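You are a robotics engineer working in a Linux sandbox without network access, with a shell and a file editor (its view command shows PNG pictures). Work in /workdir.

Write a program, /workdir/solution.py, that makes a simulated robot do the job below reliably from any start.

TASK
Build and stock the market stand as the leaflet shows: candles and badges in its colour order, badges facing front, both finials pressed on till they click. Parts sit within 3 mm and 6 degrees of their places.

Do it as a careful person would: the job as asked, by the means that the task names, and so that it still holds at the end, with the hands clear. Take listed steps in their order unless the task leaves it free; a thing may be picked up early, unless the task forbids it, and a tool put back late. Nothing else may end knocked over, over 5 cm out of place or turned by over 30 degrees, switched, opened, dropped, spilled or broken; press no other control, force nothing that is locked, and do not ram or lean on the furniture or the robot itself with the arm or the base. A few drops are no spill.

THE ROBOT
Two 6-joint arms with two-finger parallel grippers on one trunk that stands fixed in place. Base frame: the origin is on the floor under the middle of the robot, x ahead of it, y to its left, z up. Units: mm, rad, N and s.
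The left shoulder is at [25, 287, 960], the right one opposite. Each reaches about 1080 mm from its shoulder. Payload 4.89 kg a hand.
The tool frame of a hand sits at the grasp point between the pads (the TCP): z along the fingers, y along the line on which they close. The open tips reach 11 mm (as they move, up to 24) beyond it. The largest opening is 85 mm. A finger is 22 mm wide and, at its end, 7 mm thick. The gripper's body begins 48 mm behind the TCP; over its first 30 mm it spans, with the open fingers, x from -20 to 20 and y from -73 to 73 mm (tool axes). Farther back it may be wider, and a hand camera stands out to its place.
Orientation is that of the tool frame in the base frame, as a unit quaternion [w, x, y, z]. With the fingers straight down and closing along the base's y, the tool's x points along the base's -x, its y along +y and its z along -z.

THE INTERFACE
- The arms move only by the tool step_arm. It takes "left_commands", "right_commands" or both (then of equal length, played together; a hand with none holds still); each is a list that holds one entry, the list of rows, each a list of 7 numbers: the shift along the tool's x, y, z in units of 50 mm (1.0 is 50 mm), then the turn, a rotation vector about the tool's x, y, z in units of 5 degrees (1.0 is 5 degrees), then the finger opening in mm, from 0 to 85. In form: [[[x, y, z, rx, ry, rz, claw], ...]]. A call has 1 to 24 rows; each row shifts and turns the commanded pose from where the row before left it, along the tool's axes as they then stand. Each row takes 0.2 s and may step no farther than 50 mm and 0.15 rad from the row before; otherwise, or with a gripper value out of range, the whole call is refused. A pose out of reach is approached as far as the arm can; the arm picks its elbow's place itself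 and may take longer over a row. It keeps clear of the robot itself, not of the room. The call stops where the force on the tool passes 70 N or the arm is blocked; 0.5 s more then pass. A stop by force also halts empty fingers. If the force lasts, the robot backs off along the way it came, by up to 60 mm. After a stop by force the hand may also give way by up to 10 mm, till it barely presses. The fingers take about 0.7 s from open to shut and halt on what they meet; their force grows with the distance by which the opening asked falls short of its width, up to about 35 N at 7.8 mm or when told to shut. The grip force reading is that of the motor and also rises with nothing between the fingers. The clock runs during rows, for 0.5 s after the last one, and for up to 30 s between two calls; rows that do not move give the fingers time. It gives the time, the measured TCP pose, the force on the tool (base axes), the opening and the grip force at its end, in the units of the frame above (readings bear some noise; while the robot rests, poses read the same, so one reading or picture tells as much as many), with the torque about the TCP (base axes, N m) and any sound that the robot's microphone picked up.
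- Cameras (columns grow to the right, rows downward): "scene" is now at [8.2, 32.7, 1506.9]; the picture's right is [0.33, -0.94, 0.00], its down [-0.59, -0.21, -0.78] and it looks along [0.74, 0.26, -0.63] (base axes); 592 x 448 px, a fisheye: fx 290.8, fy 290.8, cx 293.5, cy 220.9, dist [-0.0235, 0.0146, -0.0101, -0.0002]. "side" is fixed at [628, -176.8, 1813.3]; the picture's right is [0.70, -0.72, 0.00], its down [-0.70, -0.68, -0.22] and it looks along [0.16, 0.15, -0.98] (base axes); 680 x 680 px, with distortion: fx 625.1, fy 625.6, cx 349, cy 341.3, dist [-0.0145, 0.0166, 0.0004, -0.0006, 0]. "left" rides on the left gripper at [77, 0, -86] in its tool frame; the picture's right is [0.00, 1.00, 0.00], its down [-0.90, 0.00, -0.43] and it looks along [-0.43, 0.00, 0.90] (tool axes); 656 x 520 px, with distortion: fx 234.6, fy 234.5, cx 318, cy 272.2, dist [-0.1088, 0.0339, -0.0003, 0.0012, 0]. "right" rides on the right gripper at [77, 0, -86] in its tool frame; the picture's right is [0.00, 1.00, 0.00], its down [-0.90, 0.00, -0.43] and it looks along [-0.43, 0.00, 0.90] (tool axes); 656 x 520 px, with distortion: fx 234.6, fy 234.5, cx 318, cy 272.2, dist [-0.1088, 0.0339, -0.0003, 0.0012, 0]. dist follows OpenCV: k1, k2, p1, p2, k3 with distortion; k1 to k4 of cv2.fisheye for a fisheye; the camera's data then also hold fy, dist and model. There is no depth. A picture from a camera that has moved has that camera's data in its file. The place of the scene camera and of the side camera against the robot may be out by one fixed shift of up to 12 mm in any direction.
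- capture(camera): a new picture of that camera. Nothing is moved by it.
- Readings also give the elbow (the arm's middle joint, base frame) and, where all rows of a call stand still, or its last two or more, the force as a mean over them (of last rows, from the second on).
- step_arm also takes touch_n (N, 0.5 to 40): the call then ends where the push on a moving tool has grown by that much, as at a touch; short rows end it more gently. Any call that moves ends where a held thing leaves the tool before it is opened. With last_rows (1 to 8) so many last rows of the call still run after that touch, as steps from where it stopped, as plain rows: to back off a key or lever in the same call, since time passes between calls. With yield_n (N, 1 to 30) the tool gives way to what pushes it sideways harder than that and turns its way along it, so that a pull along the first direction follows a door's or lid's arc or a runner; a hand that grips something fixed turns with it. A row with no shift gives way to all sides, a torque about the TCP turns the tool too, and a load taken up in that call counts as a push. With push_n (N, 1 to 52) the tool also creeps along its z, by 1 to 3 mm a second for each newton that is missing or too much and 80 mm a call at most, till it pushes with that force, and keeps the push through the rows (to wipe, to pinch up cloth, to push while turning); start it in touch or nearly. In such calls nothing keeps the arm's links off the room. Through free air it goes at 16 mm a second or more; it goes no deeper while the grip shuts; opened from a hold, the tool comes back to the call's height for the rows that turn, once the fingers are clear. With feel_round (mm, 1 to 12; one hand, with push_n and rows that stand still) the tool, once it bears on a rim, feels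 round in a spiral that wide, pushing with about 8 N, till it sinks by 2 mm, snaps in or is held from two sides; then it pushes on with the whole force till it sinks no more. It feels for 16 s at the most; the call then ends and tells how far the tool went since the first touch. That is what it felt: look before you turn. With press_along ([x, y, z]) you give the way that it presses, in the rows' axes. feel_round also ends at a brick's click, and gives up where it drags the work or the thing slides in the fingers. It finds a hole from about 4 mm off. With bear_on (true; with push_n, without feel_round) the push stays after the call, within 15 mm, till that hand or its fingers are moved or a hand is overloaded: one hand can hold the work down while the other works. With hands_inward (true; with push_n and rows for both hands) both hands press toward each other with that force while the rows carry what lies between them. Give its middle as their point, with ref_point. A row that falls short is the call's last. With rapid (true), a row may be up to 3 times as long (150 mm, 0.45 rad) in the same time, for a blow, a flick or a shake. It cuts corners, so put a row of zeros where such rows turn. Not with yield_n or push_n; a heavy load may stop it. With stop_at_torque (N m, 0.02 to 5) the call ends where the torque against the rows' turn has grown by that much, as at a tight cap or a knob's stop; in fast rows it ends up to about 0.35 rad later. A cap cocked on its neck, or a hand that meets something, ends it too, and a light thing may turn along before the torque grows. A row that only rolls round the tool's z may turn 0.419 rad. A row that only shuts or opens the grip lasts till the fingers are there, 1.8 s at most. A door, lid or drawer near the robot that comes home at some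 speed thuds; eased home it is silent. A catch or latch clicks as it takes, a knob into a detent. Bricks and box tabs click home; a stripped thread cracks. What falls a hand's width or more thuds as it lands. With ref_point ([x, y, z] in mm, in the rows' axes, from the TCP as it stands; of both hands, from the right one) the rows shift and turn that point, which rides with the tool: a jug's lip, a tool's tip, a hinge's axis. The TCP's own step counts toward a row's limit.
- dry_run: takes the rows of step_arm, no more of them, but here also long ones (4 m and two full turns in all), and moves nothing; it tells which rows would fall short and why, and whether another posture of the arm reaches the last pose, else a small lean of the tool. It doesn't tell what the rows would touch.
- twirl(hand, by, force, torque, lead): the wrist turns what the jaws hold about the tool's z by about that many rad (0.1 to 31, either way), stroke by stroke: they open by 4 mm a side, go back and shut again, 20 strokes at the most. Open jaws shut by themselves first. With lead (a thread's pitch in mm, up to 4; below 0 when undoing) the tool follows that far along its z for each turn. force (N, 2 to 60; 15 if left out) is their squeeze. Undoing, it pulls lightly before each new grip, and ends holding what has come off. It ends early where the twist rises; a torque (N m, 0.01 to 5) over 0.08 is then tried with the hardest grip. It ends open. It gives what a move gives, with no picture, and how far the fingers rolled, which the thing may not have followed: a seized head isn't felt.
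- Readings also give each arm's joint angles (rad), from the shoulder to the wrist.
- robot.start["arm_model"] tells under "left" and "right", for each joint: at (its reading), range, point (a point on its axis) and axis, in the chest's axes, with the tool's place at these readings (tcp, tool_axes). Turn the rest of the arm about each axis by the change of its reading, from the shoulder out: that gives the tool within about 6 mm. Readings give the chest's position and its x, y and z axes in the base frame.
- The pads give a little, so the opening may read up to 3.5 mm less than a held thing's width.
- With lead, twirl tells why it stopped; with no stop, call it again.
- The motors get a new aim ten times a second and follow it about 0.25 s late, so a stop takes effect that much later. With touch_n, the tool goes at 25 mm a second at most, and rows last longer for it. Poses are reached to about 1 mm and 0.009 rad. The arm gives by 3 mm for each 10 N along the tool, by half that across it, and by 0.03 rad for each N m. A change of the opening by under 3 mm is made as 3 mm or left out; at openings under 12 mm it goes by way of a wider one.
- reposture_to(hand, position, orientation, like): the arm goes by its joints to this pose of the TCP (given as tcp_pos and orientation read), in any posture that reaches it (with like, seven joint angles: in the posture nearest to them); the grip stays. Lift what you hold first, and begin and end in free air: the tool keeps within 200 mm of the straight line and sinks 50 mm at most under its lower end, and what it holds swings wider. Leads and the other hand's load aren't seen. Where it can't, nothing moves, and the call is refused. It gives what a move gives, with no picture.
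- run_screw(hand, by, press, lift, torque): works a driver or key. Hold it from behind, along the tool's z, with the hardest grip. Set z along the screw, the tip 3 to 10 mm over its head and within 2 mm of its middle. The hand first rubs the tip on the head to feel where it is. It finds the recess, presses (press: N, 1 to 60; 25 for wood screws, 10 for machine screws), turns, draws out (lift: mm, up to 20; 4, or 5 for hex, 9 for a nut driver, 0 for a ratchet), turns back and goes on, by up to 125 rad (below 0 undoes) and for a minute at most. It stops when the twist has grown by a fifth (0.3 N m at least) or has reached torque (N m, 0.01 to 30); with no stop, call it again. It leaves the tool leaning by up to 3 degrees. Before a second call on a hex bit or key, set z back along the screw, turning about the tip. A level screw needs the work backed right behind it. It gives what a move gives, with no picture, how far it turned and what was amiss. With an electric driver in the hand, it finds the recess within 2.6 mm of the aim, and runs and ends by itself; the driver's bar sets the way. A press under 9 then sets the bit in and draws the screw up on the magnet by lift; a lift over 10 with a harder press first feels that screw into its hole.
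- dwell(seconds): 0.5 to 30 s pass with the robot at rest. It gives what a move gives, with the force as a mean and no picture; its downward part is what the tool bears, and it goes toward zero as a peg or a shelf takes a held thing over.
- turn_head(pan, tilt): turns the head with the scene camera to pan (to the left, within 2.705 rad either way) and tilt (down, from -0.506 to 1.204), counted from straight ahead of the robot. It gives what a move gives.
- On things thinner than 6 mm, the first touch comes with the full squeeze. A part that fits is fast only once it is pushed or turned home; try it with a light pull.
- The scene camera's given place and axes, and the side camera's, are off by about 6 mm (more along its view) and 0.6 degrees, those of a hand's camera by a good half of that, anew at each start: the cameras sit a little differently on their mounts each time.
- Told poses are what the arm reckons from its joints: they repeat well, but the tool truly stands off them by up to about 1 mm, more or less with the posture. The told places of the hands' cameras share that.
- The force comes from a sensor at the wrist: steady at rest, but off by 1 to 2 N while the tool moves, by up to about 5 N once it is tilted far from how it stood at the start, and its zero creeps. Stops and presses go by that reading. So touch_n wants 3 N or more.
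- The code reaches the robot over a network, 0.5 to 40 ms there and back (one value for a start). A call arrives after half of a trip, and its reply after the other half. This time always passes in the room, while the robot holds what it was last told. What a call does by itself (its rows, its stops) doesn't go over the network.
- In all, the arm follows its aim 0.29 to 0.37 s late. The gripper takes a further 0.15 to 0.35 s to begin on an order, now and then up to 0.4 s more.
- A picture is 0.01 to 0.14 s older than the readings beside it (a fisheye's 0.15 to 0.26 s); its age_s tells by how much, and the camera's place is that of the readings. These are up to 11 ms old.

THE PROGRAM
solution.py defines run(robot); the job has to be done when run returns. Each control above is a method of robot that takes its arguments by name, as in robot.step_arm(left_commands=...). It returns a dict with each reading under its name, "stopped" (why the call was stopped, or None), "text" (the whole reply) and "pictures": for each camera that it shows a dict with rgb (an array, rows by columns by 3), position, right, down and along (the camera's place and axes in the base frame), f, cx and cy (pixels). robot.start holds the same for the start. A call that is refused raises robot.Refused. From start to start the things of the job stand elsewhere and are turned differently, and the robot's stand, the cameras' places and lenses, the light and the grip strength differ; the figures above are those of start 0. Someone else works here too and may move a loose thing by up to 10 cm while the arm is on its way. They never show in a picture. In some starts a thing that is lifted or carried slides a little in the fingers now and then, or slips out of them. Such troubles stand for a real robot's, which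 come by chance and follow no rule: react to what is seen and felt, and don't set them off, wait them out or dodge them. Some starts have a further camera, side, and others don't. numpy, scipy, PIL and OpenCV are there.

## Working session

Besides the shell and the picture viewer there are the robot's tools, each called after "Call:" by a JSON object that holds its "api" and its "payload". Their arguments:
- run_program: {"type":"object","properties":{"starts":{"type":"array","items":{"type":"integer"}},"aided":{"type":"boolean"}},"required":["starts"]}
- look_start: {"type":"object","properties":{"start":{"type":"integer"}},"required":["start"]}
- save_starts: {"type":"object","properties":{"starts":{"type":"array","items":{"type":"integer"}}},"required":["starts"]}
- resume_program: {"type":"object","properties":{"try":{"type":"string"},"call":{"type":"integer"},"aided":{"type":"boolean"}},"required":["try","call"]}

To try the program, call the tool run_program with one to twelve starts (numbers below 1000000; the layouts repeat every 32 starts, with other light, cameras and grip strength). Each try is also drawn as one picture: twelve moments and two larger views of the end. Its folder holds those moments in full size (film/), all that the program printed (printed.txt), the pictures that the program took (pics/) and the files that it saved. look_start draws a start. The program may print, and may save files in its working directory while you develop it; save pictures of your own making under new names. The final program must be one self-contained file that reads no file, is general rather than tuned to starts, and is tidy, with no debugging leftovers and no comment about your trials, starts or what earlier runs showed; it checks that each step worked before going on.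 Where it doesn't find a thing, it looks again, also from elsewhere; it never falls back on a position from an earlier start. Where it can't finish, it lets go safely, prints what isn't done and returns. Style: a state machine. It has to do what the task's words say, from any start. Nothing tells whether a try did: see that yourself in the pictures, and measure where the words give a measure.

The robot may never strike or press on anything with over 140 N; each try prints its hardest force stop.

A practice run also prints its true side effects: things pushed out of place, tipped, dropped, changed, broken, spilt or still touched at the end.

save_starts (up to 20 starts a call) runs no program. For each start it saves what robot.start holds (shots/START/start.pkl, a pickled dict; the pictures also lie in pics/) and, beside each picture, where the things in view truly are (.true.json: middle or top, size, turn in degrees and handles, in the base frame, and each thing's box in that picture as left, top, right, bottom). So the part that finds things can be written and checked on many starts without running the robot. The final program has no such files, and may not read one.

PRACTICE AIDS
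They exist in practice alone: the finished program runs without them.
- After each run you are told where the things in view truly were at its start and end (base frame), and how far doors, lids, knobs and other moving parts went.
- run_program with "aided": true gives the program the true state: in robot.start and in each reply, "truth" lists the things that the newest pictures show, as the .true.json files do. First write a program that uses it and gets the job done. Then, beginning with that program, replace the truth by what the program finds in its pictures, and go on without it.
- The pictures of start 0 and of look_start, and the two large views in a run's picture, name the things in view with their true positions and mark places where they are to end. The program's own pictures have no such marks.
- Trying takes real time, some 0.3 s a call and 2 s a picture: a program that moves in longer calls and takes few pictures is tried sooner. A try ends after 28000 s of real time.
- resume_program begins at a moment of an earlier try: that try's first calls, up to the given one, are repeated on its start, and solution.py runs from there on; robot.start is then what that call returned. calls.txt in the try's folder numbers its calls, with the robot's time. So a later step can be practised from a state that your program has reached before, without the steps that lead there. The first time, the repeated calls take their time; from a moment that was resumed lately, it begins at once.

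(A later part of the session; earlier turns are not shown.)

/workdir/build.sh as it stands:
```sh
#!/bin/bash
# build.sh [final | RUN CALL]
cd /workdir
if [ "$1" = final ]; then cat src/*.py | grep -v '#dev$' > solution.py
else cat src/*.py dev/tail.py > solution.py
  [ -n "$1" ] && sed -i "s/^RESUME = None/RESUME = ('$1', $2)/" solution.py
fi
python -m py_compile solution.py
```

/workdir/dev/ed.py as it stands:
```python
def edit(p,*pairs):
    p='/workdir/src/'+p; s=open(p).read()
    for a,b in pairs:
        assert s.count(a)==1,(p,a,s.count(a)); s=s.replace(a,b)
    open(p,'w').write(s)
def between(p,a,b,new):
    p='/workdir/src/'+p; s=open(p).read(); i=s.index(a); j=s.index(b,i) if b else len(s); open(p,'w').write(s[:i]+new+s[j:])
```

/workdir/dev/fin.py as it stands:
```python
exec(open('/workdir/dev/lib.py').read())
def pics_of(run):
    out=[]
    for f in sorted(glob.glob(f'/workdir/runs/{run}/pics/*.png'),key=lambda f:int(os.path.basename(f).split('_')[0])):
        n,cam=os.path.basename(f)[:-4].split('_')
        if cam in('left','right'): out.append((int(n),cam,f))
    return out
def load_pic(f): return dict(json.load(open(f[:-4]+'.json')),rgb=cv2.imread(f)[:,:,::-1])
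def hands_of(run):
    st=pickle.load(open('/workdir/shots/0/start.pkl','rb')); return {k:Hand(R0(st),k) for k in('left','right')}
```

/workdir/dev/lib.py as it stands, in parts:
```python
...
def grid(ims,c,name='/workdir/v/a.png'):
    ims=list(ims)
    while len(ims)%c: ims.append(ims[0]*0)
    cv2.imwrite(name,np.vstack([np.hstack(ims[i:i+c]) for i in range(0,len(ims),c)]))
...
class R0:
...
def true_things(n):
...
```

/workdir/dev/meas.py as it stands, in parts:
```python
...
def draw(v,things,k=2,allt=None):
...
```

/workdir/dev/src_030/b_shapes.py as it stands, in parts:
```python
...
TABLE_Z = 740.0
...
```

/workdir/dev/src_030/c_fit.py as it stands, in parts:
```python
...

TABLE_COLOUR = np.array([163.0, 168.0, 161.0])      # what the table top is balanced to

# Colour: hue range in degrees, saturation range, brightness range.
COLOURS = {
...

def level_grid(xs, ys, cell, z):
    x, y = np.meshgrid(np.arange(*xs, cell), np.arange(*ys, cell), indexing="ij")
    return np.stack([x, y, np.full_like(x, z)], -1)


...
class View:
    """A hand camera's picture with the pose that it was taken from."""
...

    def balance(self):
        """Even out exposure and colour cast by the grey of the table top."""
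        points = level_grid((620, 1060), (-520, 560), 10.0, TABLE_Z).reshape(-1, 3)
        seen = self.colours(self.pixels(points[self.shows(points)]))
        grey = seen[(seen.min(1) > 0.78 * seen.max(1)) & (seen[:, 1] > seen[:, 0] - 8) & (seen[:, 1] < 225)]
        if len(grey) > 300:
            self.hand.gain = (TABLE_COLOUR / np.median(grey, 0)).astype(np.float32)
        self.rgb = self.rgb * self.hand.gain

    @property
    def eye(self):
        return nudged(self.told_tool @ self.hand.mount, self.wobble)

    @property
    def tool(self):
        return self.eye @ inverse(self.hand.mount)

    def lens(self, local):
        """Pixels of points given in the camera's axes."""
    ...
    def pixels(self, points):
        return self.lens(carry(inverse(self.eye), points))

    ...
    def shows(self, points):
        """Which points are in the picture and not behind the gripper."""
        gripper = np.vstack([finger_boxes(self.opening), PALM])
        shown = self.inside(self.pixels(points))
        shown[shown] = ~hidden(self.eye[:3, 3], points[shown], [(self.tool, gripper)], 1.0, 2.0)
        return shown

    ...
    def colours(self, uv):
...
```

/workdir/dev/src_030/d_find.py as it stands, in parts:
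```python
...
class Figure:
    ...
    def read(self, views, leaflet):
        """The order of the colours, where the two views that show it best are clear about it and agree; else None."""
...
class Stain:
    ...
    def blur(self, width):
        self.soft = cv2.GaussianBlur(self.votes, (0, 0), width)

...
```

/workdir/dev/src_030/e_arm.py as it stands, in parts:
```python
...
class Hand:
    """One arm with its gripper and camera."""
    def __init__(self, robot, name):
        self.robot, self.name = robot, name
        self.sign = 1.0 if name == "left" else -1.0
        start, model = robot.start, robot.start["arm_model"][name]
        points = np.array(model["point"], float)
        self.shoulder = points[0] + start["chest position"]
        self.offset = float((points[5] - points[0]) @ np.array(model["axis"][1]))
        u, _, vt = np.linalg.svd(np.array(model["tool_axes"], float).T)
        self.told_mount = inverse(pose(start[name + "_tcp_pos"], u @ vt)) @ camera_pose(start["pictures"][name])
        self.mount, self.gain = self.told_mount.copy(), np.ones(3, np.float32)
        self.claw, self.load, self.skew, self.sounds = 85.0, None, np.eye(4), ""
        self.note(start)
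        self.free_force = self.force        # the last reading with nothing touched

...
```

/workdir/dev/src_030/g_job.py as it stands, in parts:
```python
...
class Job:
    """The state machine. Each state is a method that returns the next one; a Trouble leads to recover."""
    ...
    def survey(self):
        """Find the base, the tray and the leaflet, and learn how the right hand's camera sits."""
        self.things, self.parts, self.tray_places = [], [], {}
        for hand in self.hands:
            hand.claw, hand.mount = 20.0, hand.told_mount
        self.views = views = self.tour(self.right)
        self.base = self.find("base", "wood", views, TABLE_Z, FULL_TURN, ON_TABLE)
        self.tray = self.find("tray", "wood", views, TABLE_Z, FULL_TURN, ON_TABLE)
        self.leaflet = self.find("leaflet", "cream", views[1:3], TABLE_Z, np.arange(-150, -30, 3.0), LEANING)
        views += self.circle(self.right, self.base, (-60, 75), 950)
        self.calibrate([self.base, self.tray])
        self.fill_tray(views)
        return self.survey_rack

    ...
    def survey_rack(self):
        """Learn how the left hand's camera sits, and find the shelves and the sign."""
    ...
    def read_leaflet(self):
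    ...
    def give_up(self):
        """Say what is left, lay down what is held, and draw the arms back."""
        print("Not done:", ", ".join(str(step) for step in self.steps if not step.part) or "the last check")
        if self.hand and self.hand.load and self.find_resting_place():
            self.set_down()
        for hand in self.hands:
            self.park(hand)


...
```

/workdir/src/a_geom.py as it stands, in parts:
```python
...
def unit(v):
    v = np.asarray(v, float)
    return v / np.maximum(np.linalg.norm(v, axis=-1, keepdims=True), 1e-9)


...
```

```bash
cd /workdir; cat > /tmp/e1.py <<'EOF'
exec(open('dev/ed.py').read())
between('c_fit.py', "    def balance(self):", "    @property\n    def eye", '''    def balance(self):
        """Even out exposure and colour cast by the grey of the table top; a burnt-out channel stays the brightest."""
        hand, points = self.hand, level_grid((620, 1060), (-520, 560), 10.0, TABLE_Z).reshape(-1, 3)
        seen = self.colours(self.pixels(points[self.shows(points)]))
        seen = seen[seen.max(1) < BURNT]
        if hand.cast is None:
            hand.cast = colour_cast(seen)
        even = seen / hand.cast
        grey = seen[(even.min(1) > 0.78 * even.max(1)) & (even[:, 1] > even[:, 0] - 8)]
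        if len(grey) > 300:
            hand.gain = (TABLE_COLOUR / np.median(grey, 0)).astype(np.float32)
        rgb = self.rgb * hand.gain
        self.rgb = rgb + np.clip((self.rgb - BURNT) / 8, 0, 1) * (rgb.max(2, keepdims=True) - rgb)

''')
edit('c_fit.py',
 ("""# what the table top is balanced to
""", """# what the table top is balanced to
BURNT = 245                                         # a channel that reads more may be brighter than it reads
"""),
 ("""def level_grid(""", '''def colour_cast(colours):
    """A camera's colour cast, from colours in a wide view of the table: its top has the commonest of the pale tints."""
    tints = np.sqrt(3) * unit((colours + 1) / TABLE_COLOUR)
    crowds = cKDTree(tints).query_ball_point(tints, 0.02, return_length=True)
    return tints[np.argmax(crowds * np.exp(-(np.ptp(tints, axis=1) / 0.17) ** 2))]


def level_grid('''))
edit('e_arm.py', ("self.mount, self.gain = self.told_mount.copy(), np.ones(3, np.float32)", "self.mount, self.cast, self.gain = self.told_mount.copy(), None, np.ones(3, np.float32)"))
edit('g_job.py', ("hand.claw, hand.mount = 20.0, hand.told_mount", "hand.claw, hand.mount, hand.cast = 20.0, hand.told_mount, None"),
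 ("""        print("Not done:", ", ".join(str(step) for step in self.steps if not step.part) or "the last check")
""", """        left = ", ".join(str(step) for step in self.steps if not step.part) or "the last check"
        print("Not done:", left if self.steps else "nothing is built, as not all things could be made out")
"""))
EOF
cat dev/ed.py; python /tmp/e1.py; awk 'length>120 && !/#dev$/' src/*.py; sed -n '/def balance/,/def tool/p' src/c_fit.py
cat > dev/surv.py <<'EOF'
# offline survey on the pictures of runs, with an extra colour cast: surv.py 'r,g,b' RUN...
exec(open('/workdir/dev/fin.py').read())
def survey_run(run,mul,verbose=0):
    global OFFLINE; OFFLINE=verbose
    n=int(run.split('start')[1]); st=pickle.load(open('/workdir/shots/0/start.pkl','rb')); r=R0(st); r.Refused=KeyError; J=Job(r)
    q={c:[f for k,cam,f in pics_of(run) if cam==c and k] for c in('left','right')}
    def look_from(hand,T):
        p=load_pic(q[hand.name].pop(0)); p['rgb']=np.clip(p['rgb']*np.float32(mul),0,255).round(); return View(hand,p,20.7)
    J.look_from=look_from; out=''
    try:
        J.survey(); out+='S '
        if q['left']: J.survey_rack(); out+='R '; J.read_leaflet(); out+='L '+''.join(s.colour[0] for s in J.steps[4:12])
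    except Trouble as t: out+='TROUBLE '+str(t)
    TT=true_things(n)
    return J,out+' '+''.join((p.colour or '?')[0] for p in J.parts[4:12])+' '+' '.join('%.1f'%np.hypot(*(t.pose-TT[t.kind].pose)[:2,3]) for t in J.things if t.kind in TT)+f' {J.left.cast} {J.right.cast}'
if __name__=='__main__':
    import io,contextlib
    np.set_printoptions(precision=2)
    for run in sys.argv[2:]:
        with contextlib.redirect_stdout(io.StringIO()): o=survey_run(run,eval(sys.argv[1]))[1]
        print(run,o,flush=True)
EOF
python - <<'EOF'
__name__='x'; exec(open('/workdir/dev/surv.py').read()); print(survey_run('030_start248',(1,1,1),1)[1])
EOF
```

```text
def edit(p,*pairs):
    p='/workdir/src/'+p; s=open(p).read()
    for a,b in pairs:
        assert s.count(a)==1,(p,a,s.count(a)); s=s.replace(a,b)
    open(p,'w').write(s)
def between(p,a,b,new):
    p='/workdir/src/'+p; s=open(p).read(); i=s.index(a); j=s.index(b,i) if b else len(s); open(p,'w').write(s[:i]+new+s[j:])
    def balance(self):
        """Even out exposure and colour cast by the grey of the table top; a burnt-out channel stays the brightest."""
        hand, points = self.hand, level_grid((620, 1060), (-520, 560), 10.0, TABLE_Z).reshape(-1, 3)
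        seen = self.colours(self.pixels(points[self.shows(points)]))
        seen = seen[seen.max(1) < BURNT]
        if hand.cast is None:
            hand.cast = colour_cast(seen)
        even = seen / hand.cast
        grey = seen[(even.min(1) > 0.78 * even.max(1)) & (even[:, 1] > even[:, 0] - 8)]
        if len(grey) > 300:
            hand.gain = (TABLE_COLOUR / np.median(grey, 0)).astype(np.float32)
        rgb = self.rgb * hand.gain
        self.rgb = rgb + np.clip((self.rgb - BURNT) / 8, 0, 1) * (rgb.max(2, keepdims=True) - rgb)

    @property
    def eye(self):
        return nudged(self.told_tool @ self.hand.mount, self.wobble)

    @property
    def tool(self):
[0 0s p0] find base 0.62 [755.4  60.7 740. ] 167.2 0.0 0.91
[0 0s p0] find tray 0.8 [ 833.8 -205.9  740. ] -90.1 0.0 0.6
[0 0s p0] find leaflet 1.0 [1113.6   63.8  738.8] -76.9 0.2 0.95
[0 0s p0] calibrate [751.8  61.  740. ] 167.32 [(0.81), (0.7), (0.65), (1.0), (0.43), (0.99), (0.62), (0.9), (0.71), (0.99)]
[0 0s p0] badge ['purple', 'blue', 'green', 'orange'] 1.52
[0 0s p0] candle ['purple', 'red', 'yellow', 'green'] 1.56
[0 0s p0] finial 1.0 [-10.  30.  16.]
[0 0s p0] finial 1.0 [-90.   29.9  16. ]
S  pbgopryg 0.0 0.7 None [1.1 1.  0.9]
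```

```bash
cd /workdir; grep -h "calibrate" runs/027_start21[2-6]/log.txt | cut -c1-150; python - <<'EOF'
__name__='x'; exec(open('/workdir/dev/surv.py').read()); J,_=survey_run('030_start248',(1,1,1))
grid([draw(v,[J.base,J.tray],1,J.things) for v in [J.views[i] for i in (0,1,3,4,5,6)]],3)
EOF
```

```text
[20 27s p7] calibrate [799.8  26.  740. ] -29.68 [(0.79), (0.73), (0.83), (0.6), (0.99), (0.48), (0.99), (0.55), (0.99), (0.65), (0.93)]
[35 50s p12] calibrate [799.7  25.4 740. ] -29.5 [(0.77), (0.82), (0.98), (0.99), (0.99), (0.92), (0.89), (1.0), (0.99), (0.97)]
[21 28s p7] calibrate [770.8  77.4 740. ] -19.01 [(0.77), (0.69), (0.56), (1.0), (0.42), (1.0), (0.61), (0.99), (0.99)]
[36 51s p12] calibrate [770.6  76.4 740. ] -18.95 [(0.76), (1.0), (1.0), (0.99), (0.98), (0.98), (0.7), (1.0), (0.99), (0.97)]
[21 28s p7] calibrate [753.8  40.  740. ] 2.5 [(0.75), (0.67), (0.58), (1.0), (0.45), (1.0), (0.54), (1.0), (0.92)]
[36 52s p12] calibrate [754.1  39.8 740. ] 2.39 [(0.75), (1.0), (1.0), (1.0), (0.92), (0.97), (1.0), (0.98), (0.97)]
[21 28s p7] calibrate [ 791.9 -110.6  740. ] 8.97 [(0.96), (0.61), (0.97), (0.47), (0.97), (0.56), (0.91), (0.53), (0.99), (0.67), (1.0)]
[37 52s p12] calibrate [ 792.  -111.3  740. ] 8.88 [(0.96), (0.97), (0.97), (0.91), (0.99), (1.0), (0.88), (0.99), (0.99), (0.98)]
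[21 27s p7] calibrate [751.6  61.6 740. ] 167.3 [(0.78), (0.71), (0.61), (0.99), (0.41), (1.0), (0.59), (0.91), (0.67), (0.99)]
[37 52s p12] calibrate [751.4  61.8 740. ] 167.38 [(0.97), (0.99), (1.0), (0.93), (0.99), (0.88), (0.78), (1.0), (0.98), (0.99)]
```

View /workdir/v/a.png

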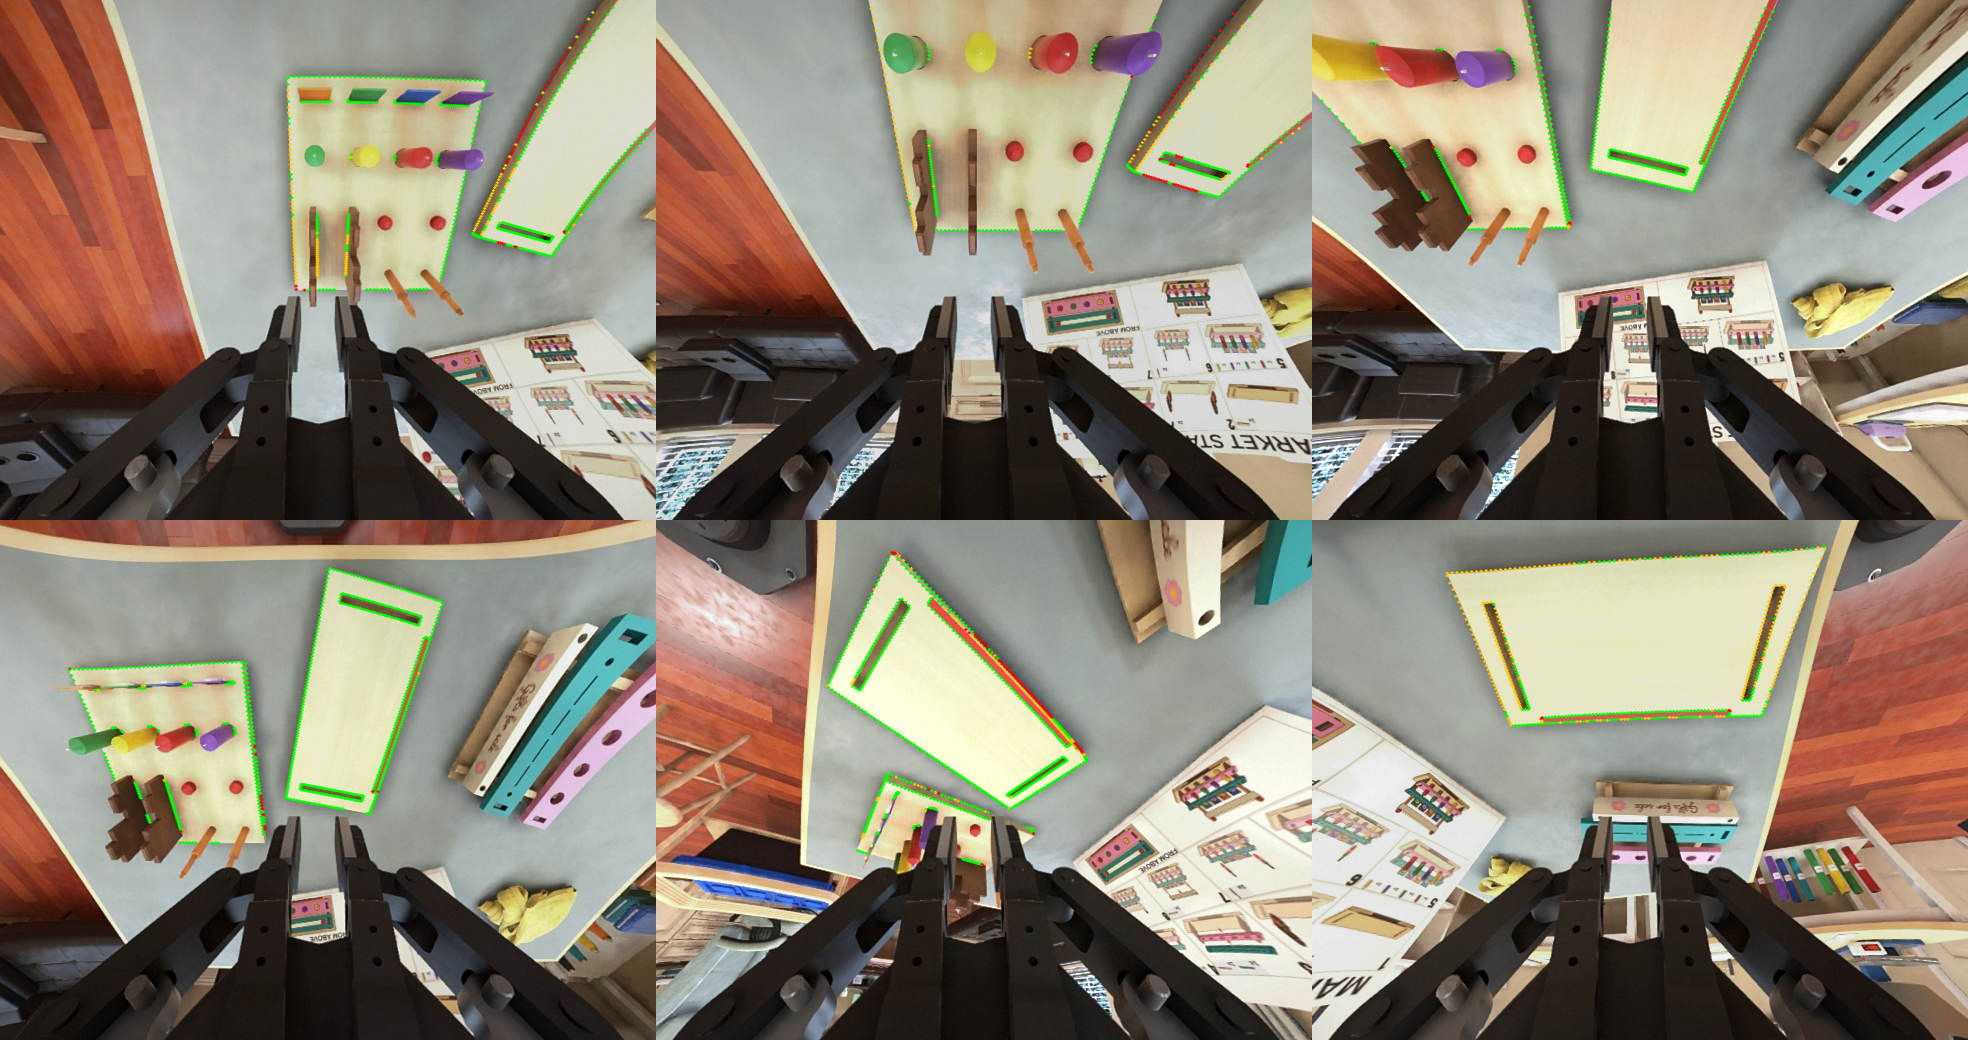

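```bash
cd /workdir; R=$(cd runs; ls -d 030_start22[5-9] 030_start23* 030_start24[4-7]); time (python dev/surv.py 1,1,1 $R > /tmp/s0.txt 2>&1 & python dev/surv.py 1.25,1.15,1.07 $R > /tmp/s1.txt 2>&1; wait); cat /tmp/s0.txt /tmp/s1.txt
```

```text
030_start225 S R L bopgypgr pbgopryg 0.3 0.3 0.7 0.4 2.2 [1.04 1.   0.97] [1.   1.   0.99]
030_start226 S R L bopgypgr pbgopryg 0.7 1.4 0.3 0.3 0.3 [1.02 1.01 0.96] [0.99 1.   1.  ]
030_start227 S R L bopgypgr pbgopryg 0.3 0.3 1.8 1.2 1.4 [0.99 1.   1.01] [1.05 0.99 0.97]
030_start228 S R L bopgypgr pbgopryg 0.2 0.5 0.6 0.2 1.9 [0.98 0.99 1.02] [0.98 1.01 1.02]
030_start229 S R L bopgypgr pbgopryg 0.8 0.5 0.7 0.6 0.4 [0.98 1.   1.02] [1.01 1.01 0.98]
030_start230 S R L bopgypgr pbgopryg 0.2 0.3 0.4 0.5 0.7 [1.01 0.99 0.99] [1.   0.99 1.  ]
030_start231 S R L bopgypgr pbgopryg 0.6 0.5 1.3 0.4 1.2 [1. 1. 1.] [1.01 1.   1.  ]
030_start244 S R L bopgypgr pbgopryg 0.5 0.5 0.0 0.4 0.3 [1.01 1.   0.99] [1. 1. 1.]
030_start245 S R L bopgypgr pbgopryg 1.0 0.9 1.8 1.4 1.6 [1.02 1.   0.98] [1.   1.   0.99]
030_start246 S R L bopgypgr pbgopryg 0.8 0.6 0.9 0.4 1.0 [1.02 1.   0.97] [0.99 1.   1.  ]
030_start247 S R L bopgypgr pbgopryg 0.6 0.6 1.2 1.3 1.0 [0.97 1.01 1.02] [0.99 1.01 1.  ]
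030_start225 S R L bopgypgr pbgopryg 0.3 0.5 0.7 0.4 2.2 [1.11 0.98 0.89] [1.08 1.   0.92]
030_start226 S R L bopgypgr pbgopryg 0.7 1.3 0.4 0.3 0.7 [1.07 1.   0.93] [1.06 1.   0.94]
030_start227 S R L bopgypgr pbgopryg 0.4 0.2 2.0 1.3 1.5 [1.07 0.99 0.93] [1.12 0.97 0.89]
030_start228 S R L bopgypgr pbgopryg 0.2 0.5 0.6 0.2 2.0 [1.06 0.99 0.95] [1.05 1.   0.94]
030_start229 S R L bopgypgr pbgopryg 0.8 0.5 0.6 0.6 0.4 [1.05 1.   0.94] [1.08 1.   0.91]
030_start230 S R L bopgypgr pbgopryg 0.3 0.3 0.5 0.6 0.7 [1.09 0.99 0.92] [1.08 0.98 0.93]
030_start231 S R L bopgypgr pbgopryg 0.6 0.4 0.6 0.8 1.4 [1.07 1.   0.92] [1.08 0.99 0.92]
030_start244 S R L bopgypgr pbgopryg 0.5 0.5 0.1 0.5 0.3 [1.08 0.99 0.92] [1.08 0.99 0.93]
030_start245 S R L bopgypgr pbgopryg 1.0 0.9 1.9 1.4 1.6 [1.1  0.99 0.91] [1.08 1.   0.92]
030_start246 S R L bopgypgr pbgopryg 0.8 0.6 0.9 0.5 1.0 [1.09 0.99 0.91] [1.06 1.   0.93]
030_start247 TROUBLE the base is not to be seen   None [1.06 1.   0.93]
real	4m2.292s
user	7m55.306s
sys	0m1.347s
```

```bash
cd /workdir; R=$(cd runs; ls -d 030_start22[5-9] 030_start23* 030_start24[4-7]); time (python dev/surv.py 1.08,1.16,1.25 $R > /tmp/s0.txt 2>&1 & python dev/surv.py .75,.7,.75 $R > /tmp/s1.txt 2>&1; wait); cat /tmp/s0.txt /tmp/s1.txt
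```

```text
030_start225 S R L bopgypgr pbgopryg 0.3 0.3 0.7 0.4 2.2 [1. 1. 1.] [0.94 1.   1.06]
030_start226 S R L bopgypgr pbgopryg 0.7 1.2 0.3 0.3 0.7 [0.96 1.01 1.03] [0.92 1.   1.07]
030_start227 S R L bopgypgr pbgopryg 0.4 0.1 2.0 1.3 1.5 [0.94 1.   1.06] [0.98 0.98 1.04]
030_start228 S R L bopgypgr pbgopryg 0.2 0.4 0.6 0.2 2.0 [0.91 0.99 1.09] [0.91 1.   1.08]
030_start229 S R L bopgypgr pbgopryg 0.8 0.5 0.7 0.6 0.5 [0.93 1.   1.07] [0.94 1.01 1.05]
030_start230 S TROUBLE the pictures do not agree with each other pbgopryg 0.2 0.5 [0.94 0.99 1.06] [0.93 0.99 1.07]
030_start231 S TROUBLE the pictures do not agree with each other pbgopryg 0.6 0.4 [0.94 1.   1.05] [0.94 0.99 1.06]
030_start244 S R L bopgypgr pbgopryg 0.5 0.5 0.1 0.4 0.3 [0.95 1.   1.05] [0.93 1.   1.07]
030_start245 S R L bopgypgr pbgopryg 1.0 0.9 1.8 1.4 1.7 [0.97 1.   1.03] [0.93 1.   1.06]
030_start246 S R L bopgypgr pbgopryg 0.7 0.6 0.9 0.4 1.0 [0.96 1.   1.04] [0.92 1.   1.07]
030_start247 TROUBLE the base is not to be seen   None [0.92 1.   1.07]
030_start225 S R L bopgypgr pbgopryg 0.3 0.3 0.7 0.4 2.3 [1.06 0.95 0.98] [1.02 0.96 1.01]
030_start226 S R L bopgypgr pbgopryg 0.7 1.2 0.3 0.3 0.8 [1.05 0.97 0.98] [1.01 0.96 1.03]
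030_start227 S R L bopgypgr pbgopryg 0.3 0.3 1.8 1.2 1.4 [1.02 0.96 1.02] [1.07 0.94 0.98]
030_start228 S R L bopgypgr pbgopryg 0.2 0.5 0.6 0.2 1.9 [1.   0.95 1.04] [1.   0.96 1.04]
030_start229 S R L bopgypgr pbgopryg 0.8 0.5 0.7 0.6 0.4 [1.   0.96 1.04] [1.03 0.97 1.  ]
030_start230 S R L bopgypgr pbgopryg 0.2 0.3 0.4 0.5 0.7 [1.03 0.95 1.01] [1.02 0.95 1.03]
030_start231 S R L bopgypgr pbgopryg 0.6 0.5 1.2 0.4 1.2 [1.02 0.96 1.02] [1.03 0.95 1.02]
030_start244 S R L bopgypgr pbgopryg 0.5 0.5 0.0 0.4 0.3 [1.03 0.96 1.01] [1.02 0.96 1.02]
030_start245 S R L bopgypgr pbgopryg 1.0 0.9 1.8 1.4 1.6 [1.04 0.95 1.  ] [1.02 0.96 1.01]
030_start246 S R L bopgypgr pbgopryg 0.8 0.6 0.9 0.4 1.0 [1.05 0.96 0.99] [1.01 0.96 1.03]
030_start247 S R L bopgypgr pbgopryg 0.5 0.6 1.2 1.3 0.9 [0.99 0.96 1.04] [1.01 0.97 1.02]
real	4m35.323s
user	8m31.339s
sys	0m1.340s
```

```bash
cd /workdir; cat > /tmp/e1.py <<'EOF'
exec(open('dev/ed.py').read())
edit('c_fit.py',
 ("""by the grey of the table top; a burnt-out channel stays the brightest.\"\"\"""", """by the grey of the table top.\"\"\""""),
 ("""        rgb = self.rgb * hand.gain
        self.rgb = rgb + np.clip((self.rgb - BURNT) / 8, 0, 1) * (rgb.max(2, keepdims=True) - rgb)
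""", """        self.rgb = balanced(self.rgb, hand.gain)
"""),
 ("""def level_grid(""", '''def balanced(rgb, gain):
    """A picture times a gain. A burnt-out channel stays the brightest; burnt-out white passes for pale wood too."""
    burnt, rgb = np.clip((rgb - BURNT) / 8, 0, 1), rgb * gain
    rgb += burnt * (rgb.max(2, keepdims=True) - rgb)
    rgb[..., 2] -= burnt[..., 0] * burnt[..., 1] * np.maximum(rgb[..., 2] - 0.89 * rgb[..., 1], 0)
    return rgb


def level_grid('''))
EOF
python /tmp/e1.py; R="030_start230 030_start231 030_start247 030_start248 030_start246"; (python dev/surv.py 1.08,1.16,1.25 $R > /tmp/s0.txt 2>&1 & python dev/surv.py 1.25,1.15,1.07 $R > /tmp/s1.txt 2>&1; wait); cat /tmp/s0.txt /tmp/s1.txt
```

```text
030_start230 S R L bopgypgr pbgopryg 0.2 0.3 0.4 0.5 0.7 [0.94 0.99 1.06] [0.93 0.99 1.07]
030_start231 S R L bopgypgr pbgopryg 0.6 0.6 0.5 0.4 1.2 [0.94 1.   1.05] [0.94 0.99 1.06]
030_start247 S R L bopgypgr pbgopryg 0.5 0.6 1.3 1.3 0.9 [0.9  1.   1.09] [0.92 1.   1.07]
030_start248 S  pbgopryg 0.2 0.7 None [1.   0.99 1.01]
030_start246 S R L bopgypgr pbgopryg 0.7 0.6 0.9 0.4 1.0 [0.96 1.   1.04] [0.92 1.   1.07]
030_start230 S R L bopgypgr pbgopryg 0.2 0.2 0.5 0.5 0.7 [1.09 0.99 0.92] [1.08 0.98 0.93]
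030_start231 S R L bopgypgr pbgopryg 0.6 0.6 0.5 0.4 1.1 [1.07 1.   0.92] [1.08 0.99 0.92]
030_start247 S R L bopgypgr pbgopryg 0.5 0.7 1.0 1.2 0.8 [1.03 1.   0.97] [1.06 1.   0.93]
030_start248 S  pbgopryg 0.2 0.7 None [1.14 0.97 0.87]
030_start246 S R L bopgypgr pbgopryg 0.8 0.6 0.9 0.5 1.0 [1.09 0.99 0.91] [1.06 1.   0.93]
```

```bash
cd /workdir; cat > /tmp/c3.py <<'EOF'
exec(open('/workdir/dev/fin.py').read())
pts=level_grid((620,1060),(-520,560),10.,740).reshape(-1,3)
for run in sys.argv[1:]:
    H=hands_of(run); old={c:np.ones(3) for c in H}; D=[]; t=0
    for n,cam,f in pics_of(run):
        if not n: continue
        p=load_pic(f); t0=time.time(); v=View(H[cam],p,20); t+=time.time()-t0; v.rgb=np.float32(p['rgb']); seen=v.colours(v.pixels(pts[v.shows(pts)]))
        grey = seen[(seen.min(1) > 0.78 * seen.max(1)) & (seen[:, 1] > seen[:, 0] - 8) & (seen[:, 1] < 225)]
        if len(grey)>300: old[cam]=TABLE_COLOUR/np.median(grey,0)
        r=H[cam].gain/old[cam]; D.append((r[1],r[0]/r[2]))
    print(run,len(D),np.percentile(D,(0,5,50,95,100),axis=0).T.ravel(),round(t/len(D),3))
EOF
python /tmp/c3.py $(cd runs; ls -d 030_start22[5-9] 030_start23* 030_start24[4-7])
```

```text
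030_start225 119 [1. 1. 1. 1. 1. 1. 1. 1. 1. 1.] 0.044
030_start226 125 [0.8 1.  1.  1.  1.  1.  1.  1.  1.  1.1] 0.045
030_start227 119 [1. 1. 1. 1. 1. 1. 1. 1. 1. 1.] 0.045
030_start228 122 [1. 1. 1. 1. 1. 1. 1. 1. 1. 1.] 0.045
030_start229 119 [1. 1. 1. 1. 1. 1. 1. 1. 1. 1.] 0.044
030_start230 115 [1.  1.  1.  1.  1.2 1.  1.  1.  1.  1. ] 0.042
030_start231 120 [1. 1. 1. 1. 1. 1. 1. 1. 1. 1.] 0.043
030_start244 127 [1. 1. 1. 1. 1. 1. 1. 1. 1. 1.] 0.038
030_start245 116 [1. 1. 1. 1. 1. 1. 1. 1. 1. 1.] 0.041
030_start246 116 [1. 1. 1. 1. 1. 1. 1. 1. 1. 1.] 0.051
030_start247 114 [1. 1. 1. 1. 1. 1. 1. 1. 1. 1.] 0.051
```

Call:
{"api": "save_starts", "payload": {"starts": [1000,1001,1002,1003,1004,1005,1006,1007,1008,1009,1010,1011,1012,1013,1014,1015,1016,1017,1018,1019]}}

```text
shots/1000: start.pkl, pics/000_scene.true.json, pics/000_right.true.json, pics/000_left.true.json, pics/000_side.true.json
shots/1001: start.pkl, pics/000_scene.true.json, pics/000_right.true.json, pics/000_left.true.json, pics/000_side.true.json
shots/1002: start.pkl, pics/000_scene.true.json, pics/000_right.true.json, pics/000_left.true.json, pics/000_side.true.json
shots/1003: start.pkl, pics/000_scene.true.json, pics/000_right.true.json, pics/000_left.true.json, pics/000_side.true.json
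shots/1004: start.pkl, pics/000_scene.true.json, pics/000_right.true.json, pics/000_left.true.json, pics/000_side.true.json
shots/1005: start.pkl, pics/000_scene.true.json, pics/000_right.true.json, pics/000_left.true.json, pics/000_side.true.json
shots/1006: start.pkl, pics/000_scene.true.json, pics/000_right.true.json, pics/000_left.true.json, pics/000_side.true.json
shots/1007: start.pkl, pics/000_scene.true.json, pics/000_right.true.json, pics/000_left.true.json, pics/000_side.true.json
shots/1008: start.pkl, pics/000_scene.true.json, pics/000_right.true.json, pics/000_left.true.json, pics/000_side.true.json
shots/1009: start.pkl, pics/000_scene.true.json, pics/000_right.true.json, pics/000_left.true.json, pics/000_side.true.json
shots/1010: start.pkl, pics/000_scene.true.json, pics/000_right.true.json, pics/000_left.true.json, pics/000_side.true.json
shots/1011: start.pkl, pics/000_scene.true.json, pics/000_right.true.json, pics/000_left.true.json, pics/000_side.true.json
shots/1012: start.pkl, pics/000_scene.true.json, pics/000_right.true.json, pics/000_left.true.json, pics/000_side.true.json
shots/1013: start.pkl, pics/000_scene.true.json, pics/000_right.true.json, pics/000_left.true.json, pics/000_side.true.json
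shots/1014: start.pkl, pics/000_scene.true.json, pics/000_right.true.json, pics/000_left.true.json, pics/000_side.true.json
shots/1015: start.pkl, pics/000_scene.true.json, pics/000_right.true.json, pics/000_left.true.json, pics/000_side.true.json
shots/1016: start.pkl, pics/000_scene.true.json, pics/000_right.true.json, pics/000_left.true.json, pics/000_side.true.json
shots/1017: start.pkl, pics/000_scene.true.json, pics/000_right.true.json, pics/000_left.true.json, pics/000_side.true.json
shots/1018: start.pkl, pics/000_scene.true.json, pics/000_right.true.json, pics/000_left.true.json, pics/000_side.true.json
shots/1019: start.pkl, pics/000_scene.true.json, pics/000_right.true.json, pics/000_left.true.json, pics/000_side.true.json
```

```bash
cd /workdir; cat > /tmp/c3.py <<'EOF'
exec(open('/workdir/dev/fin.py').read()); np.set_printoptions(precision=2)
pts=level_grid((620,1060),(-520,560),10.,740).reshape(-1,3); ims=[]
for run in sys.argv[1:]:
    H=hands_of(run); old={c:np.ones(3) for c in H}
    for n,cam,f in pics_of(run):
        if not n: continue
        p=load_pic(f); v=View(H[cam],p,20); new=v.rgb; v.rgb=np.float32(p['rgb']); seen=v.colours(v.pixels(pts[v.shows(pts)]))
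        grey = seen[(seen.min(1) > 0.78 * seen.max(1)) & (seen[:, 1] > seen[:, 0] - 8) & (seen[:, 1] < 225)]
        if len(grey)>300: old[cam]=TABLE_COLOUR/np.median(grey,0)
        r=H[cam].gain/old[cam]
        if np.abs(r-1).max()>.05: print(run,n,r,len(grey),len(seen)); ims+=[cv2.resize(np.uint8(np.clip(x,0,255))[:,:,::-1],None,fx=.5,fy=.5) for x in (v.rgb*old[cam],new)]
grid(ims[:12],4)
EOF
python /tmp/c3.py 030_start226 030_start230
```

```text
030_start226 175 [0.86 0.84 0.81] 296 934
030_start230 520 [1.22 1.21 1.21] 258 1044
```

View /workdir/v/a.png

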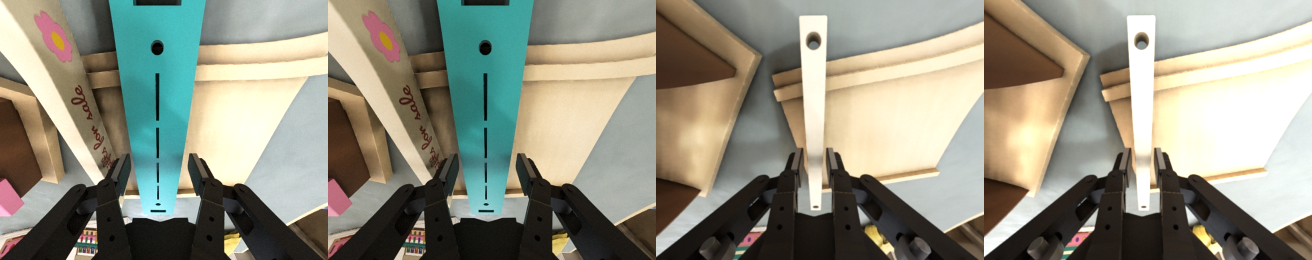

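Call:
{"api": "save_starts", "payload": {"starts": [1020,1021,1022,1023,1024,1025,1026,1027,1028,1029,1030,1031,1032,1033,1034,1035,1036,1037,1038,1039]}}

```text
shots/1020: start.pkl, pics/000_scene.true.json, pics/000_right.true.json, pics/000_left.true.json, pics/000_side.true.json
shots/1021: start.pkl, pics/000_scene.true.json, pics/000_right.true.json, pics/000_left.true.json, pics/000_side.true.json
shots/1022: start.pkl, pics/000_scene.true.json, pics/000_right.true.json, pics/000_left.true.json, pics/000_side.true.json
shots/1023: start.pkl, pics/000_scene.true.json, pics/000_right.true.json, pics/000_left.true.json, pics/000_side.true.json
shots/1024: start.pkl, pics/000_scene.true.json, pics/000_right.true.json, pics/000_left.true.json, pics/000_side.true.json
shots/1025: start.pkl, pics/000_scene.true.json, pics/000_right.true.json, pics/000_left.true.json, pics/000_side.true.json
shots/1026: start.pkl, pics/000_scene.true.json, pics/000_right.true.json, pics/000_left.true.json, pics/000_side.true.json
shots/1027: start.pkl, pics/000_scene.true.json, pics/000_right.true.json, pics/000_left.true.json, pics/000_side.true.json
shots/1028: start.pkl, pics/000_scene.true.json, pics/000_right.true.json, pics/000_left.true.json, pics/000_side.true.json
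shots/1029: start.pkl, pics/000_scene.true.json, pics/000_right.true.json, pics/000_left.true.json, pics/000_side.true.json
shots/1030: start.pkl, pics/000_scene.true.json, pics/000_right.true.json, pics/000_left.true.json, pics/000_side.true.json
shots/1031: start.pkl, pics/000_scene.true.json, pics/000_right.true.json, pics/000_left.true.json, pics/000_side.true.json
shots/1032: start.pkl, pics/000_scene.true.json, pics/000_right.true.json, pics/000_left.true.json, pics/000_side.true.json
shots/1033: start.pkl, pics/000_scene.true.json, pics/000_right.true.json, pics/000_left.true.json, pics/000_side.true.json
shots/1034: start.pkl, pics/000_scene.true.json, pics/000_right.true.json, pics/000_left.true.json, pics/000_side.true.json
shots/1035: start.pkl, pics/000_scene.true.json, pics/000_right.true.json, pics/000_left.true.json, pics/000_side.true.json
shots/1036: start.pkl, pics/000_scene.true.json, pics/000_right.true.json, pics/000_left.true.json, pics/000_side.true.json
shots/1037: start.pkl, pics/000_scene.true.json, pics/000_right.true.json, pics/000_left.true.json, pics/000_side.true.json
shots/1038: start.pkl, pics/000_scene.true.json, pics/000_right.true.json, pics/000_left.true.json, pics/000_side.true.json
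shots/1039: start.pkl, pics/000_scene.true.json, pics/000_right.true.json, pics/000_left.true.json, pics/000_side.true.json
```

Call:
{"api": "save_starts", "payload": {"starts": [1040,1041,1042,1043,1044,1045,1046,1047,1048,1049,1050,1051,1052,1053,1054,1055,1056,1057,1058,1059]}}

```text
shots/1040: start.pkl, pics/000_scene.true.json, pics/000_right.true.json, pics/000_left.true.json, pics/000_side.true.json
shots/1041: start.pkl, pics/000_scene.true.json, pics/000_right.true.json, pics/000_left.true.json, pics/000_side.true.json
shots/1042: start.pkl, pics/000_scene.true.json, pics/000_right.true.json, pics/000_left.true.json, pics/000_side.true.json
shots/1043: start.pkl, pics/000_scene.true.json, pics/000_right.true.json, pics/000_left.true.json, pics/000_side.true.json
shots/1044: start.pkl, pics/000_scene.true.json, pics/000_right.true.json, pics/000_left.true.json, pics/000_side.true.json
shots/1045: start.pkl, pics/000_scene.true.json, pics/000_right.true.json, pics/000_left.true.json, pics/000_side.true.json
shots/1046: start.pkl, pics/000_scene.true.json, pics/000_right.true.json, pics/000_left.true.json, pics/000_side.true.json
shots/1047: start.pkl, pics/000_scene.true.json, pics/000_right.true.json, pics/000_left.true.json, pics/000_side.true.json
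shots/1048: start.pkl, pics/000_scene.true.json, pics/000_right.true.json, pics/000_left.true.json, pics/000_side.true.json
shots/1049: start.pkl, pics/000_scene.true.json, pics/000_right.true.json, pics/000_left.true.json, pics/000_side.true.json
shots/1050: start.pkl, pics/000_scene.true.json, pics/000_right.true.json, pics/000_left.true.json, pics/000_side.true.json
shots/1051: start.pkl, pics/000_scene.true.json, pics/000_right.true.json, pics/000_left.true.json, pics/000_side.true.json
shots/1052: start.pkl, pics/000_scene.true.json, pics/000_right.true.json, pics/000_left.true.json, pics/000_side.true.json
shots/1053: start.pkl, pics/000_scene.true.json, pics/000_right.true.json, pics/000_left.true.json, pics/000_side.true.json
shots/1054: start.pkl, pics/000_scene.true.json, pics/000_right.true.json, pics/000_left.true.json, pics/000_side.true.json
shots/1055: start.pkl, pics/000_scene.true.json, pics/000_right.true.json, pics/000_left.true.json, pics/000_side.true.json
shots/1056: start.pkl, pics/000_scene.true.json, pics/000_right.true.json, pics/000_left.true.json, pics/000_side.true.json
shots/1057: start.pkl, pics/000_scene.true.json, pics/000_right.true.json, pics/000_left.true.json, pics/000_side.true.json
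shots/1058: start.pkl, pics/000_scene.true.json, pics/000_right.true.json, pics/000_left.true.json, pics/000_side.true.json
shots/1059: start.pkl, pics/000_scene.true.json, pics/000_right.true.json, pics/000_left.true.json, pics/000_side.true.json
```

Call:
{"api": "save_starts", "payload": {"starts": [1060,1061,1062,1063,1064,1065,1066,1067,1068,1069,1070,1071,1072,1073,1074,1075,1076,1077,1078,1079]}}

```text
shots/1060: start.pkl, pics/000_scene.true.json, pics/000_right.true.json, pics/000_left.true.json, pics/000_side.true.json
shots/1061: start.pkl, pics/000_scene.true.json, pics/000_right.true.json, pics/000_left.true.json, pics/000_side.true.json
shots/1062: start.pkl, pics/000_scene.true.json, pics/000_right.true.json, pics/000_left.true.json, pics/000_side.true.json
shots/1063: start.pkl, pics/000_scene.true.json, pics/000_right.true.json, pics/000_left.true.json, pics/000_side.true.json
shots/1064: start.pkl, pics/000_scene.true.json, pics/000_right.true.json, pics/000_left.true.json, pics/000_side.true.json
shots/1065: start.pkl, pics/000_scene.true.json, pics/000_right.true.json, pics/000_left.true.json, pics/000_side.true.json
shots/1066: start.pkl, pics/000_scene.true.json, pics/000_right.true.json, pics/000_left.true.json, pics/000_side.true.json
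shots/1067: start.pkl, pics/000_scene.true.json, pics/000_right.true.json, pics/000_left.true.json, pics/000_side.true.json
shots/1068: start.pkl, pics/000_scene.true.json, pics/000_right.true.json, pics/000_left.true.json, pics/000_side.true.json
shots/1069: start.pkl, pics/000_scene.true.json, pics/000_right.true.json, pics/000_left.true.json, pics/000_side.true.json
shots/1070: start.pkl, pics/000_scene.true.json, pics/000_right.true.json, pics/000_left.true.json, pics/000_side.true.json
shots/1071: start.pkl, pics/000_scene.true.json, pics/000_right.true.json, pics/000_left.true.json, pics/000_side.true.json
shots/1072: start.pkl, pics/000_scene.true.json, pics/000_right.true.json, pics/000_left.true.json, pics/000_side.true.json
shots/1073: start.pkl, pics/000_scene.true.json, pics/000_right.true.json, pics/000_left.true.json, pics/000_side.true.json
shots/1074: start.pkl, pics/000_scene.true.json, pics/000_right.true.json, pics/000_left.true.json, pics/000_side.true.json
shots/1075: start.pkl, pics/000_scene.true.json, pics/000_right.true.json, pics/000_left.true.json, pics/000_side.true.json
shots/1076: start.pkl, pics/000_scene.true.json, pics/000_right.true.json, pics/000_left.true.json, pics/000_side.true.json
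shots/1077: start.pkl, pics/000_scene.true.json, pics/000_right.true.json, pics/000_left.true.json, pics/000_side.true.json
shots/1078: start.pkl, pics/000_scene.true.json, pics/000_right.true.json, pics/000_left.true.json, pics/000_side.true.json
shots/1079: start.pkl, pics/000_scene.true.json, pics/000_right.true.json, pics/000_left.true.json, pics/000_side.true.json
```

Call:
{"api": "save_starts", "payload": {"starts": [1080,1081,1082,1083,1084,1085,1086,1087,1088,1089,1090,1091,1092,1093,1094,1095,1096,1097,1098,1099]}}

```text
shots/1080: start.pkl, pics/000_scene.true.json, pics/000_right.true.json, pics/000_left.true.json, pics/000_side.true.json
shots/1081: start.pkl, pics/000_scene.true.json, pics/000_right.true.json, pics/000_left.true.json, pics/000_side.true.json
shots/1082: start.pkl, pics/000_scene.true.json, pics/000_right.true.json, pics/000_left.true.json, pics/000_side.true.json
shots/1083: start.pkl, pics/000_scene.true.json, pics/000_right.true.json, pics/000_left.true.json, pics/000_side.true.json
shots/1084: start.pkl, pics/000_scene.true.json, pics/000_right.true.json, pics/000_left.true.json, pics/000_side.true.json
shots/1085: start.pkl, pics/000_scene.true.json, pics/000_right.true.json, pics/000_left.true.json, pics/000_side.true.json
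shots/1086: start.pkl, pics/000_scene.true.json, pics/000_right.true.json, pics/000_left.true.json, pics/000_side.true.json
shots/1087: start.pkl, pics/000_scene.true.json, pics/000_right.true.json, pics/000_left.true.json, pics/000_side.true.json
shots/1088: start.pkl, pics/000_scene.true.json, pics/000_right.true.json, pics/000_left.true.json, pics/000_side.true.json
shots/1089: start.pkl, pics/000_scene.true.json, pics/000_right.true.json, pics/000_left.true.json, pics/000_side.true.json
shots/1090: start.pkl, pics/000_scene.true.json, pics/000_right.true.json, pics/000_left.true.json, pics/000_side.true.json
shots/1091: start.pkl, pics/000_scene.true.json, pics/000_right.true.json, pics/000_left.true.json, pics/000_side.true.json
shots/1092: start.pkl, pics/000_scene.true.json, pics/000_right.true.json, pics/000_left.true.json, pics/000_side.true.json
shots/1093: start.pkl, pics/000_scene.true.json, pics/000_right.true.json, pics/000_left.true.json, pics/000_side.true.json
shots/1094: start.pkl, pics/000_scene.true.json, pics/000_right.true.json, pics/000_left.true.json, pics/000_side.true.json
shots/1095: start.pkl, pics/000_scene.true.json, pics/000_right.true.json, pics/000_left.true.json, pics/000_side.true.json
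shots/1096: start.pkl, pics/000_scene.true.json, pics/000_right.true.json, pics/000_left.true.json, pics/000_side.true.json
shots/1097: start.pkl, pics/000_scene.true.json, pics/000_right.true.json, pics/000_left.true.json, pics/000_side.true.json
shots/1098: start.pkl, pics/000_scene.true.json, pics/000_right.true.json, pics/000_left.true.json, pics/000_side.true.json
shots/1099: start.pkl, pics/000_scene.true.json, pics/000_right.true.json, pics/000_left.true.json, pics/000_side.true.json
```

```bash
cd /workdir; cat > /tmp/c4.py <<'EOF'
exec(open('/workdir/dev/fin.py').read())
rows=[]
for n in range(1000,1100):
    st=pickle.load(open(f'/workdir/shots/{n}/start.pkl','rb')); TT=true_things(n)
    for cam in('left','right'):
        h=Hand(R0(st),cam); p=st['pictures'][cam]; v=View(h,p,85); g=np.float32(p['rgb']).mean(2)
        noise=np.median(np.abs(g-cv2.blur(g,(3,3))))*1.48
        gr=np.hypot(cv2.Sobel(g,-1,1,0),cv2.Sobel(g,-1,0,1)); gb=cv2.GaussianBlur(g,(0,0),2); gr2=np.hypot(cv2.Sobel(gb,-1,1,0),cv2.Sobel(gb,-1,0,1))
        rows.append((n,cam=='left',168/h.gain[1],h.cast[0]/h.cast[2],h.cast[1],noise,np.percentile(gr,99.5)/np.percentile(gr2,99.5),p['f'],(np.asarray(p['rgb'])[...,1]>250).mean()))
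R=np.array(rows); np.set_printoptions(precision=2)
for i,name in enumerate('bright warm green noise sharp f burnt'.split(),2):
    o=np.argsort(R[:,i]); print(name,np.median(R[:,i]).round(2),[(int(r[0]),'RL'[int(r[1])],float(round(r[i],2))) for r in R[np.r_[o[:3],o[-3:]]]])
EOF
python /tmp/c4.py
```

```text
bright 175.37 [(1058, 'L', 104.77), (1049, 'L', 128.0), (1010, 'L', 134.38), (1089, 'R', 224.05), (1027, 'R', 225.75), (1030, 'R', 228.92)]
warm 1.0 [(1043, 'R', 0.85), (1060, 'R', 0.9), (1092, 'R', 0.9), (1066, 'R', 1.14), (1023, 'L', 1.18), (1022, 'L', 1.19)]
green 1.0 [(1077, 'L', 0.97), (1029, 'R', 0.97), (1011, 'R', 0.98), (1008, 'L', 1.01), (1028, 'R', 1.01), (1056, 'R', 1.01)]
noise 1.1 [(1094, 'R', 0.66), (1055, 'L', 0.71), (1069, 'R', 0.71), (1076, 'L', 2.14), (1037, 'R', 2.14), (1095, 'L', 2.19)]
sharp 2.17 [(1037, 'L', 1.71), (1019, 'R', 1.71), (1012, 'L', 1.72), (1093, 'R', 2.57), (1091, 'R', 2.58), (1017, 'L', 2.63)]
f 234.6 [(1000, 'L', 234.6), (1000, 'R', 234.6), (1001, 'L', 234.6), (1098, 'R', 234.6), (1099, 'L', 234.6), (1099, 'R', 234.6)]
burnt 0.0 [(1000, 'R', 0.0), (1001, 'R', 0.0), (1007, 'R', 0.0), (1030, 'R', 0.12), (1089, 'R', 0.19), (1083, 'L', 0.42)]
```

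```bash
cd /workdir; cat > /tmp/c5.py <<'EOF'
exec(open('/workdir/dev/fin.py').read()); ims=[]
for n,cam in((1083,'left'),(1089,'right'),(1058,'left'),(1022,'left')):
    st=pickle.load(open(f'/workdir/shots/{n}/start.pkl','rb')); h=Hand(R0(st),cam); p=st['pictures'][cam]; v=View(h,p,85); print(h.cast,h.gain)
    ims.append(np.vstack([cv2.resize(np.uint8(np.clip(x,0,255))[:,:,::-1],None,fx=.55,fy=.55) for x in (np.asarray(p['rgb']),v.rgb)]))
grid(ims,4)
EOF
python /tmp/c5.py; ./build.sh
```

```text
[1. 1. 1.] [1. 1. 1.]
[1. 1. 1.] [0.8 0.7 0.7]
[1. 1. 1.] [1.6 1.6 1.6]
[1.1 1.  0.9] [0.9 1.  1.1]
```

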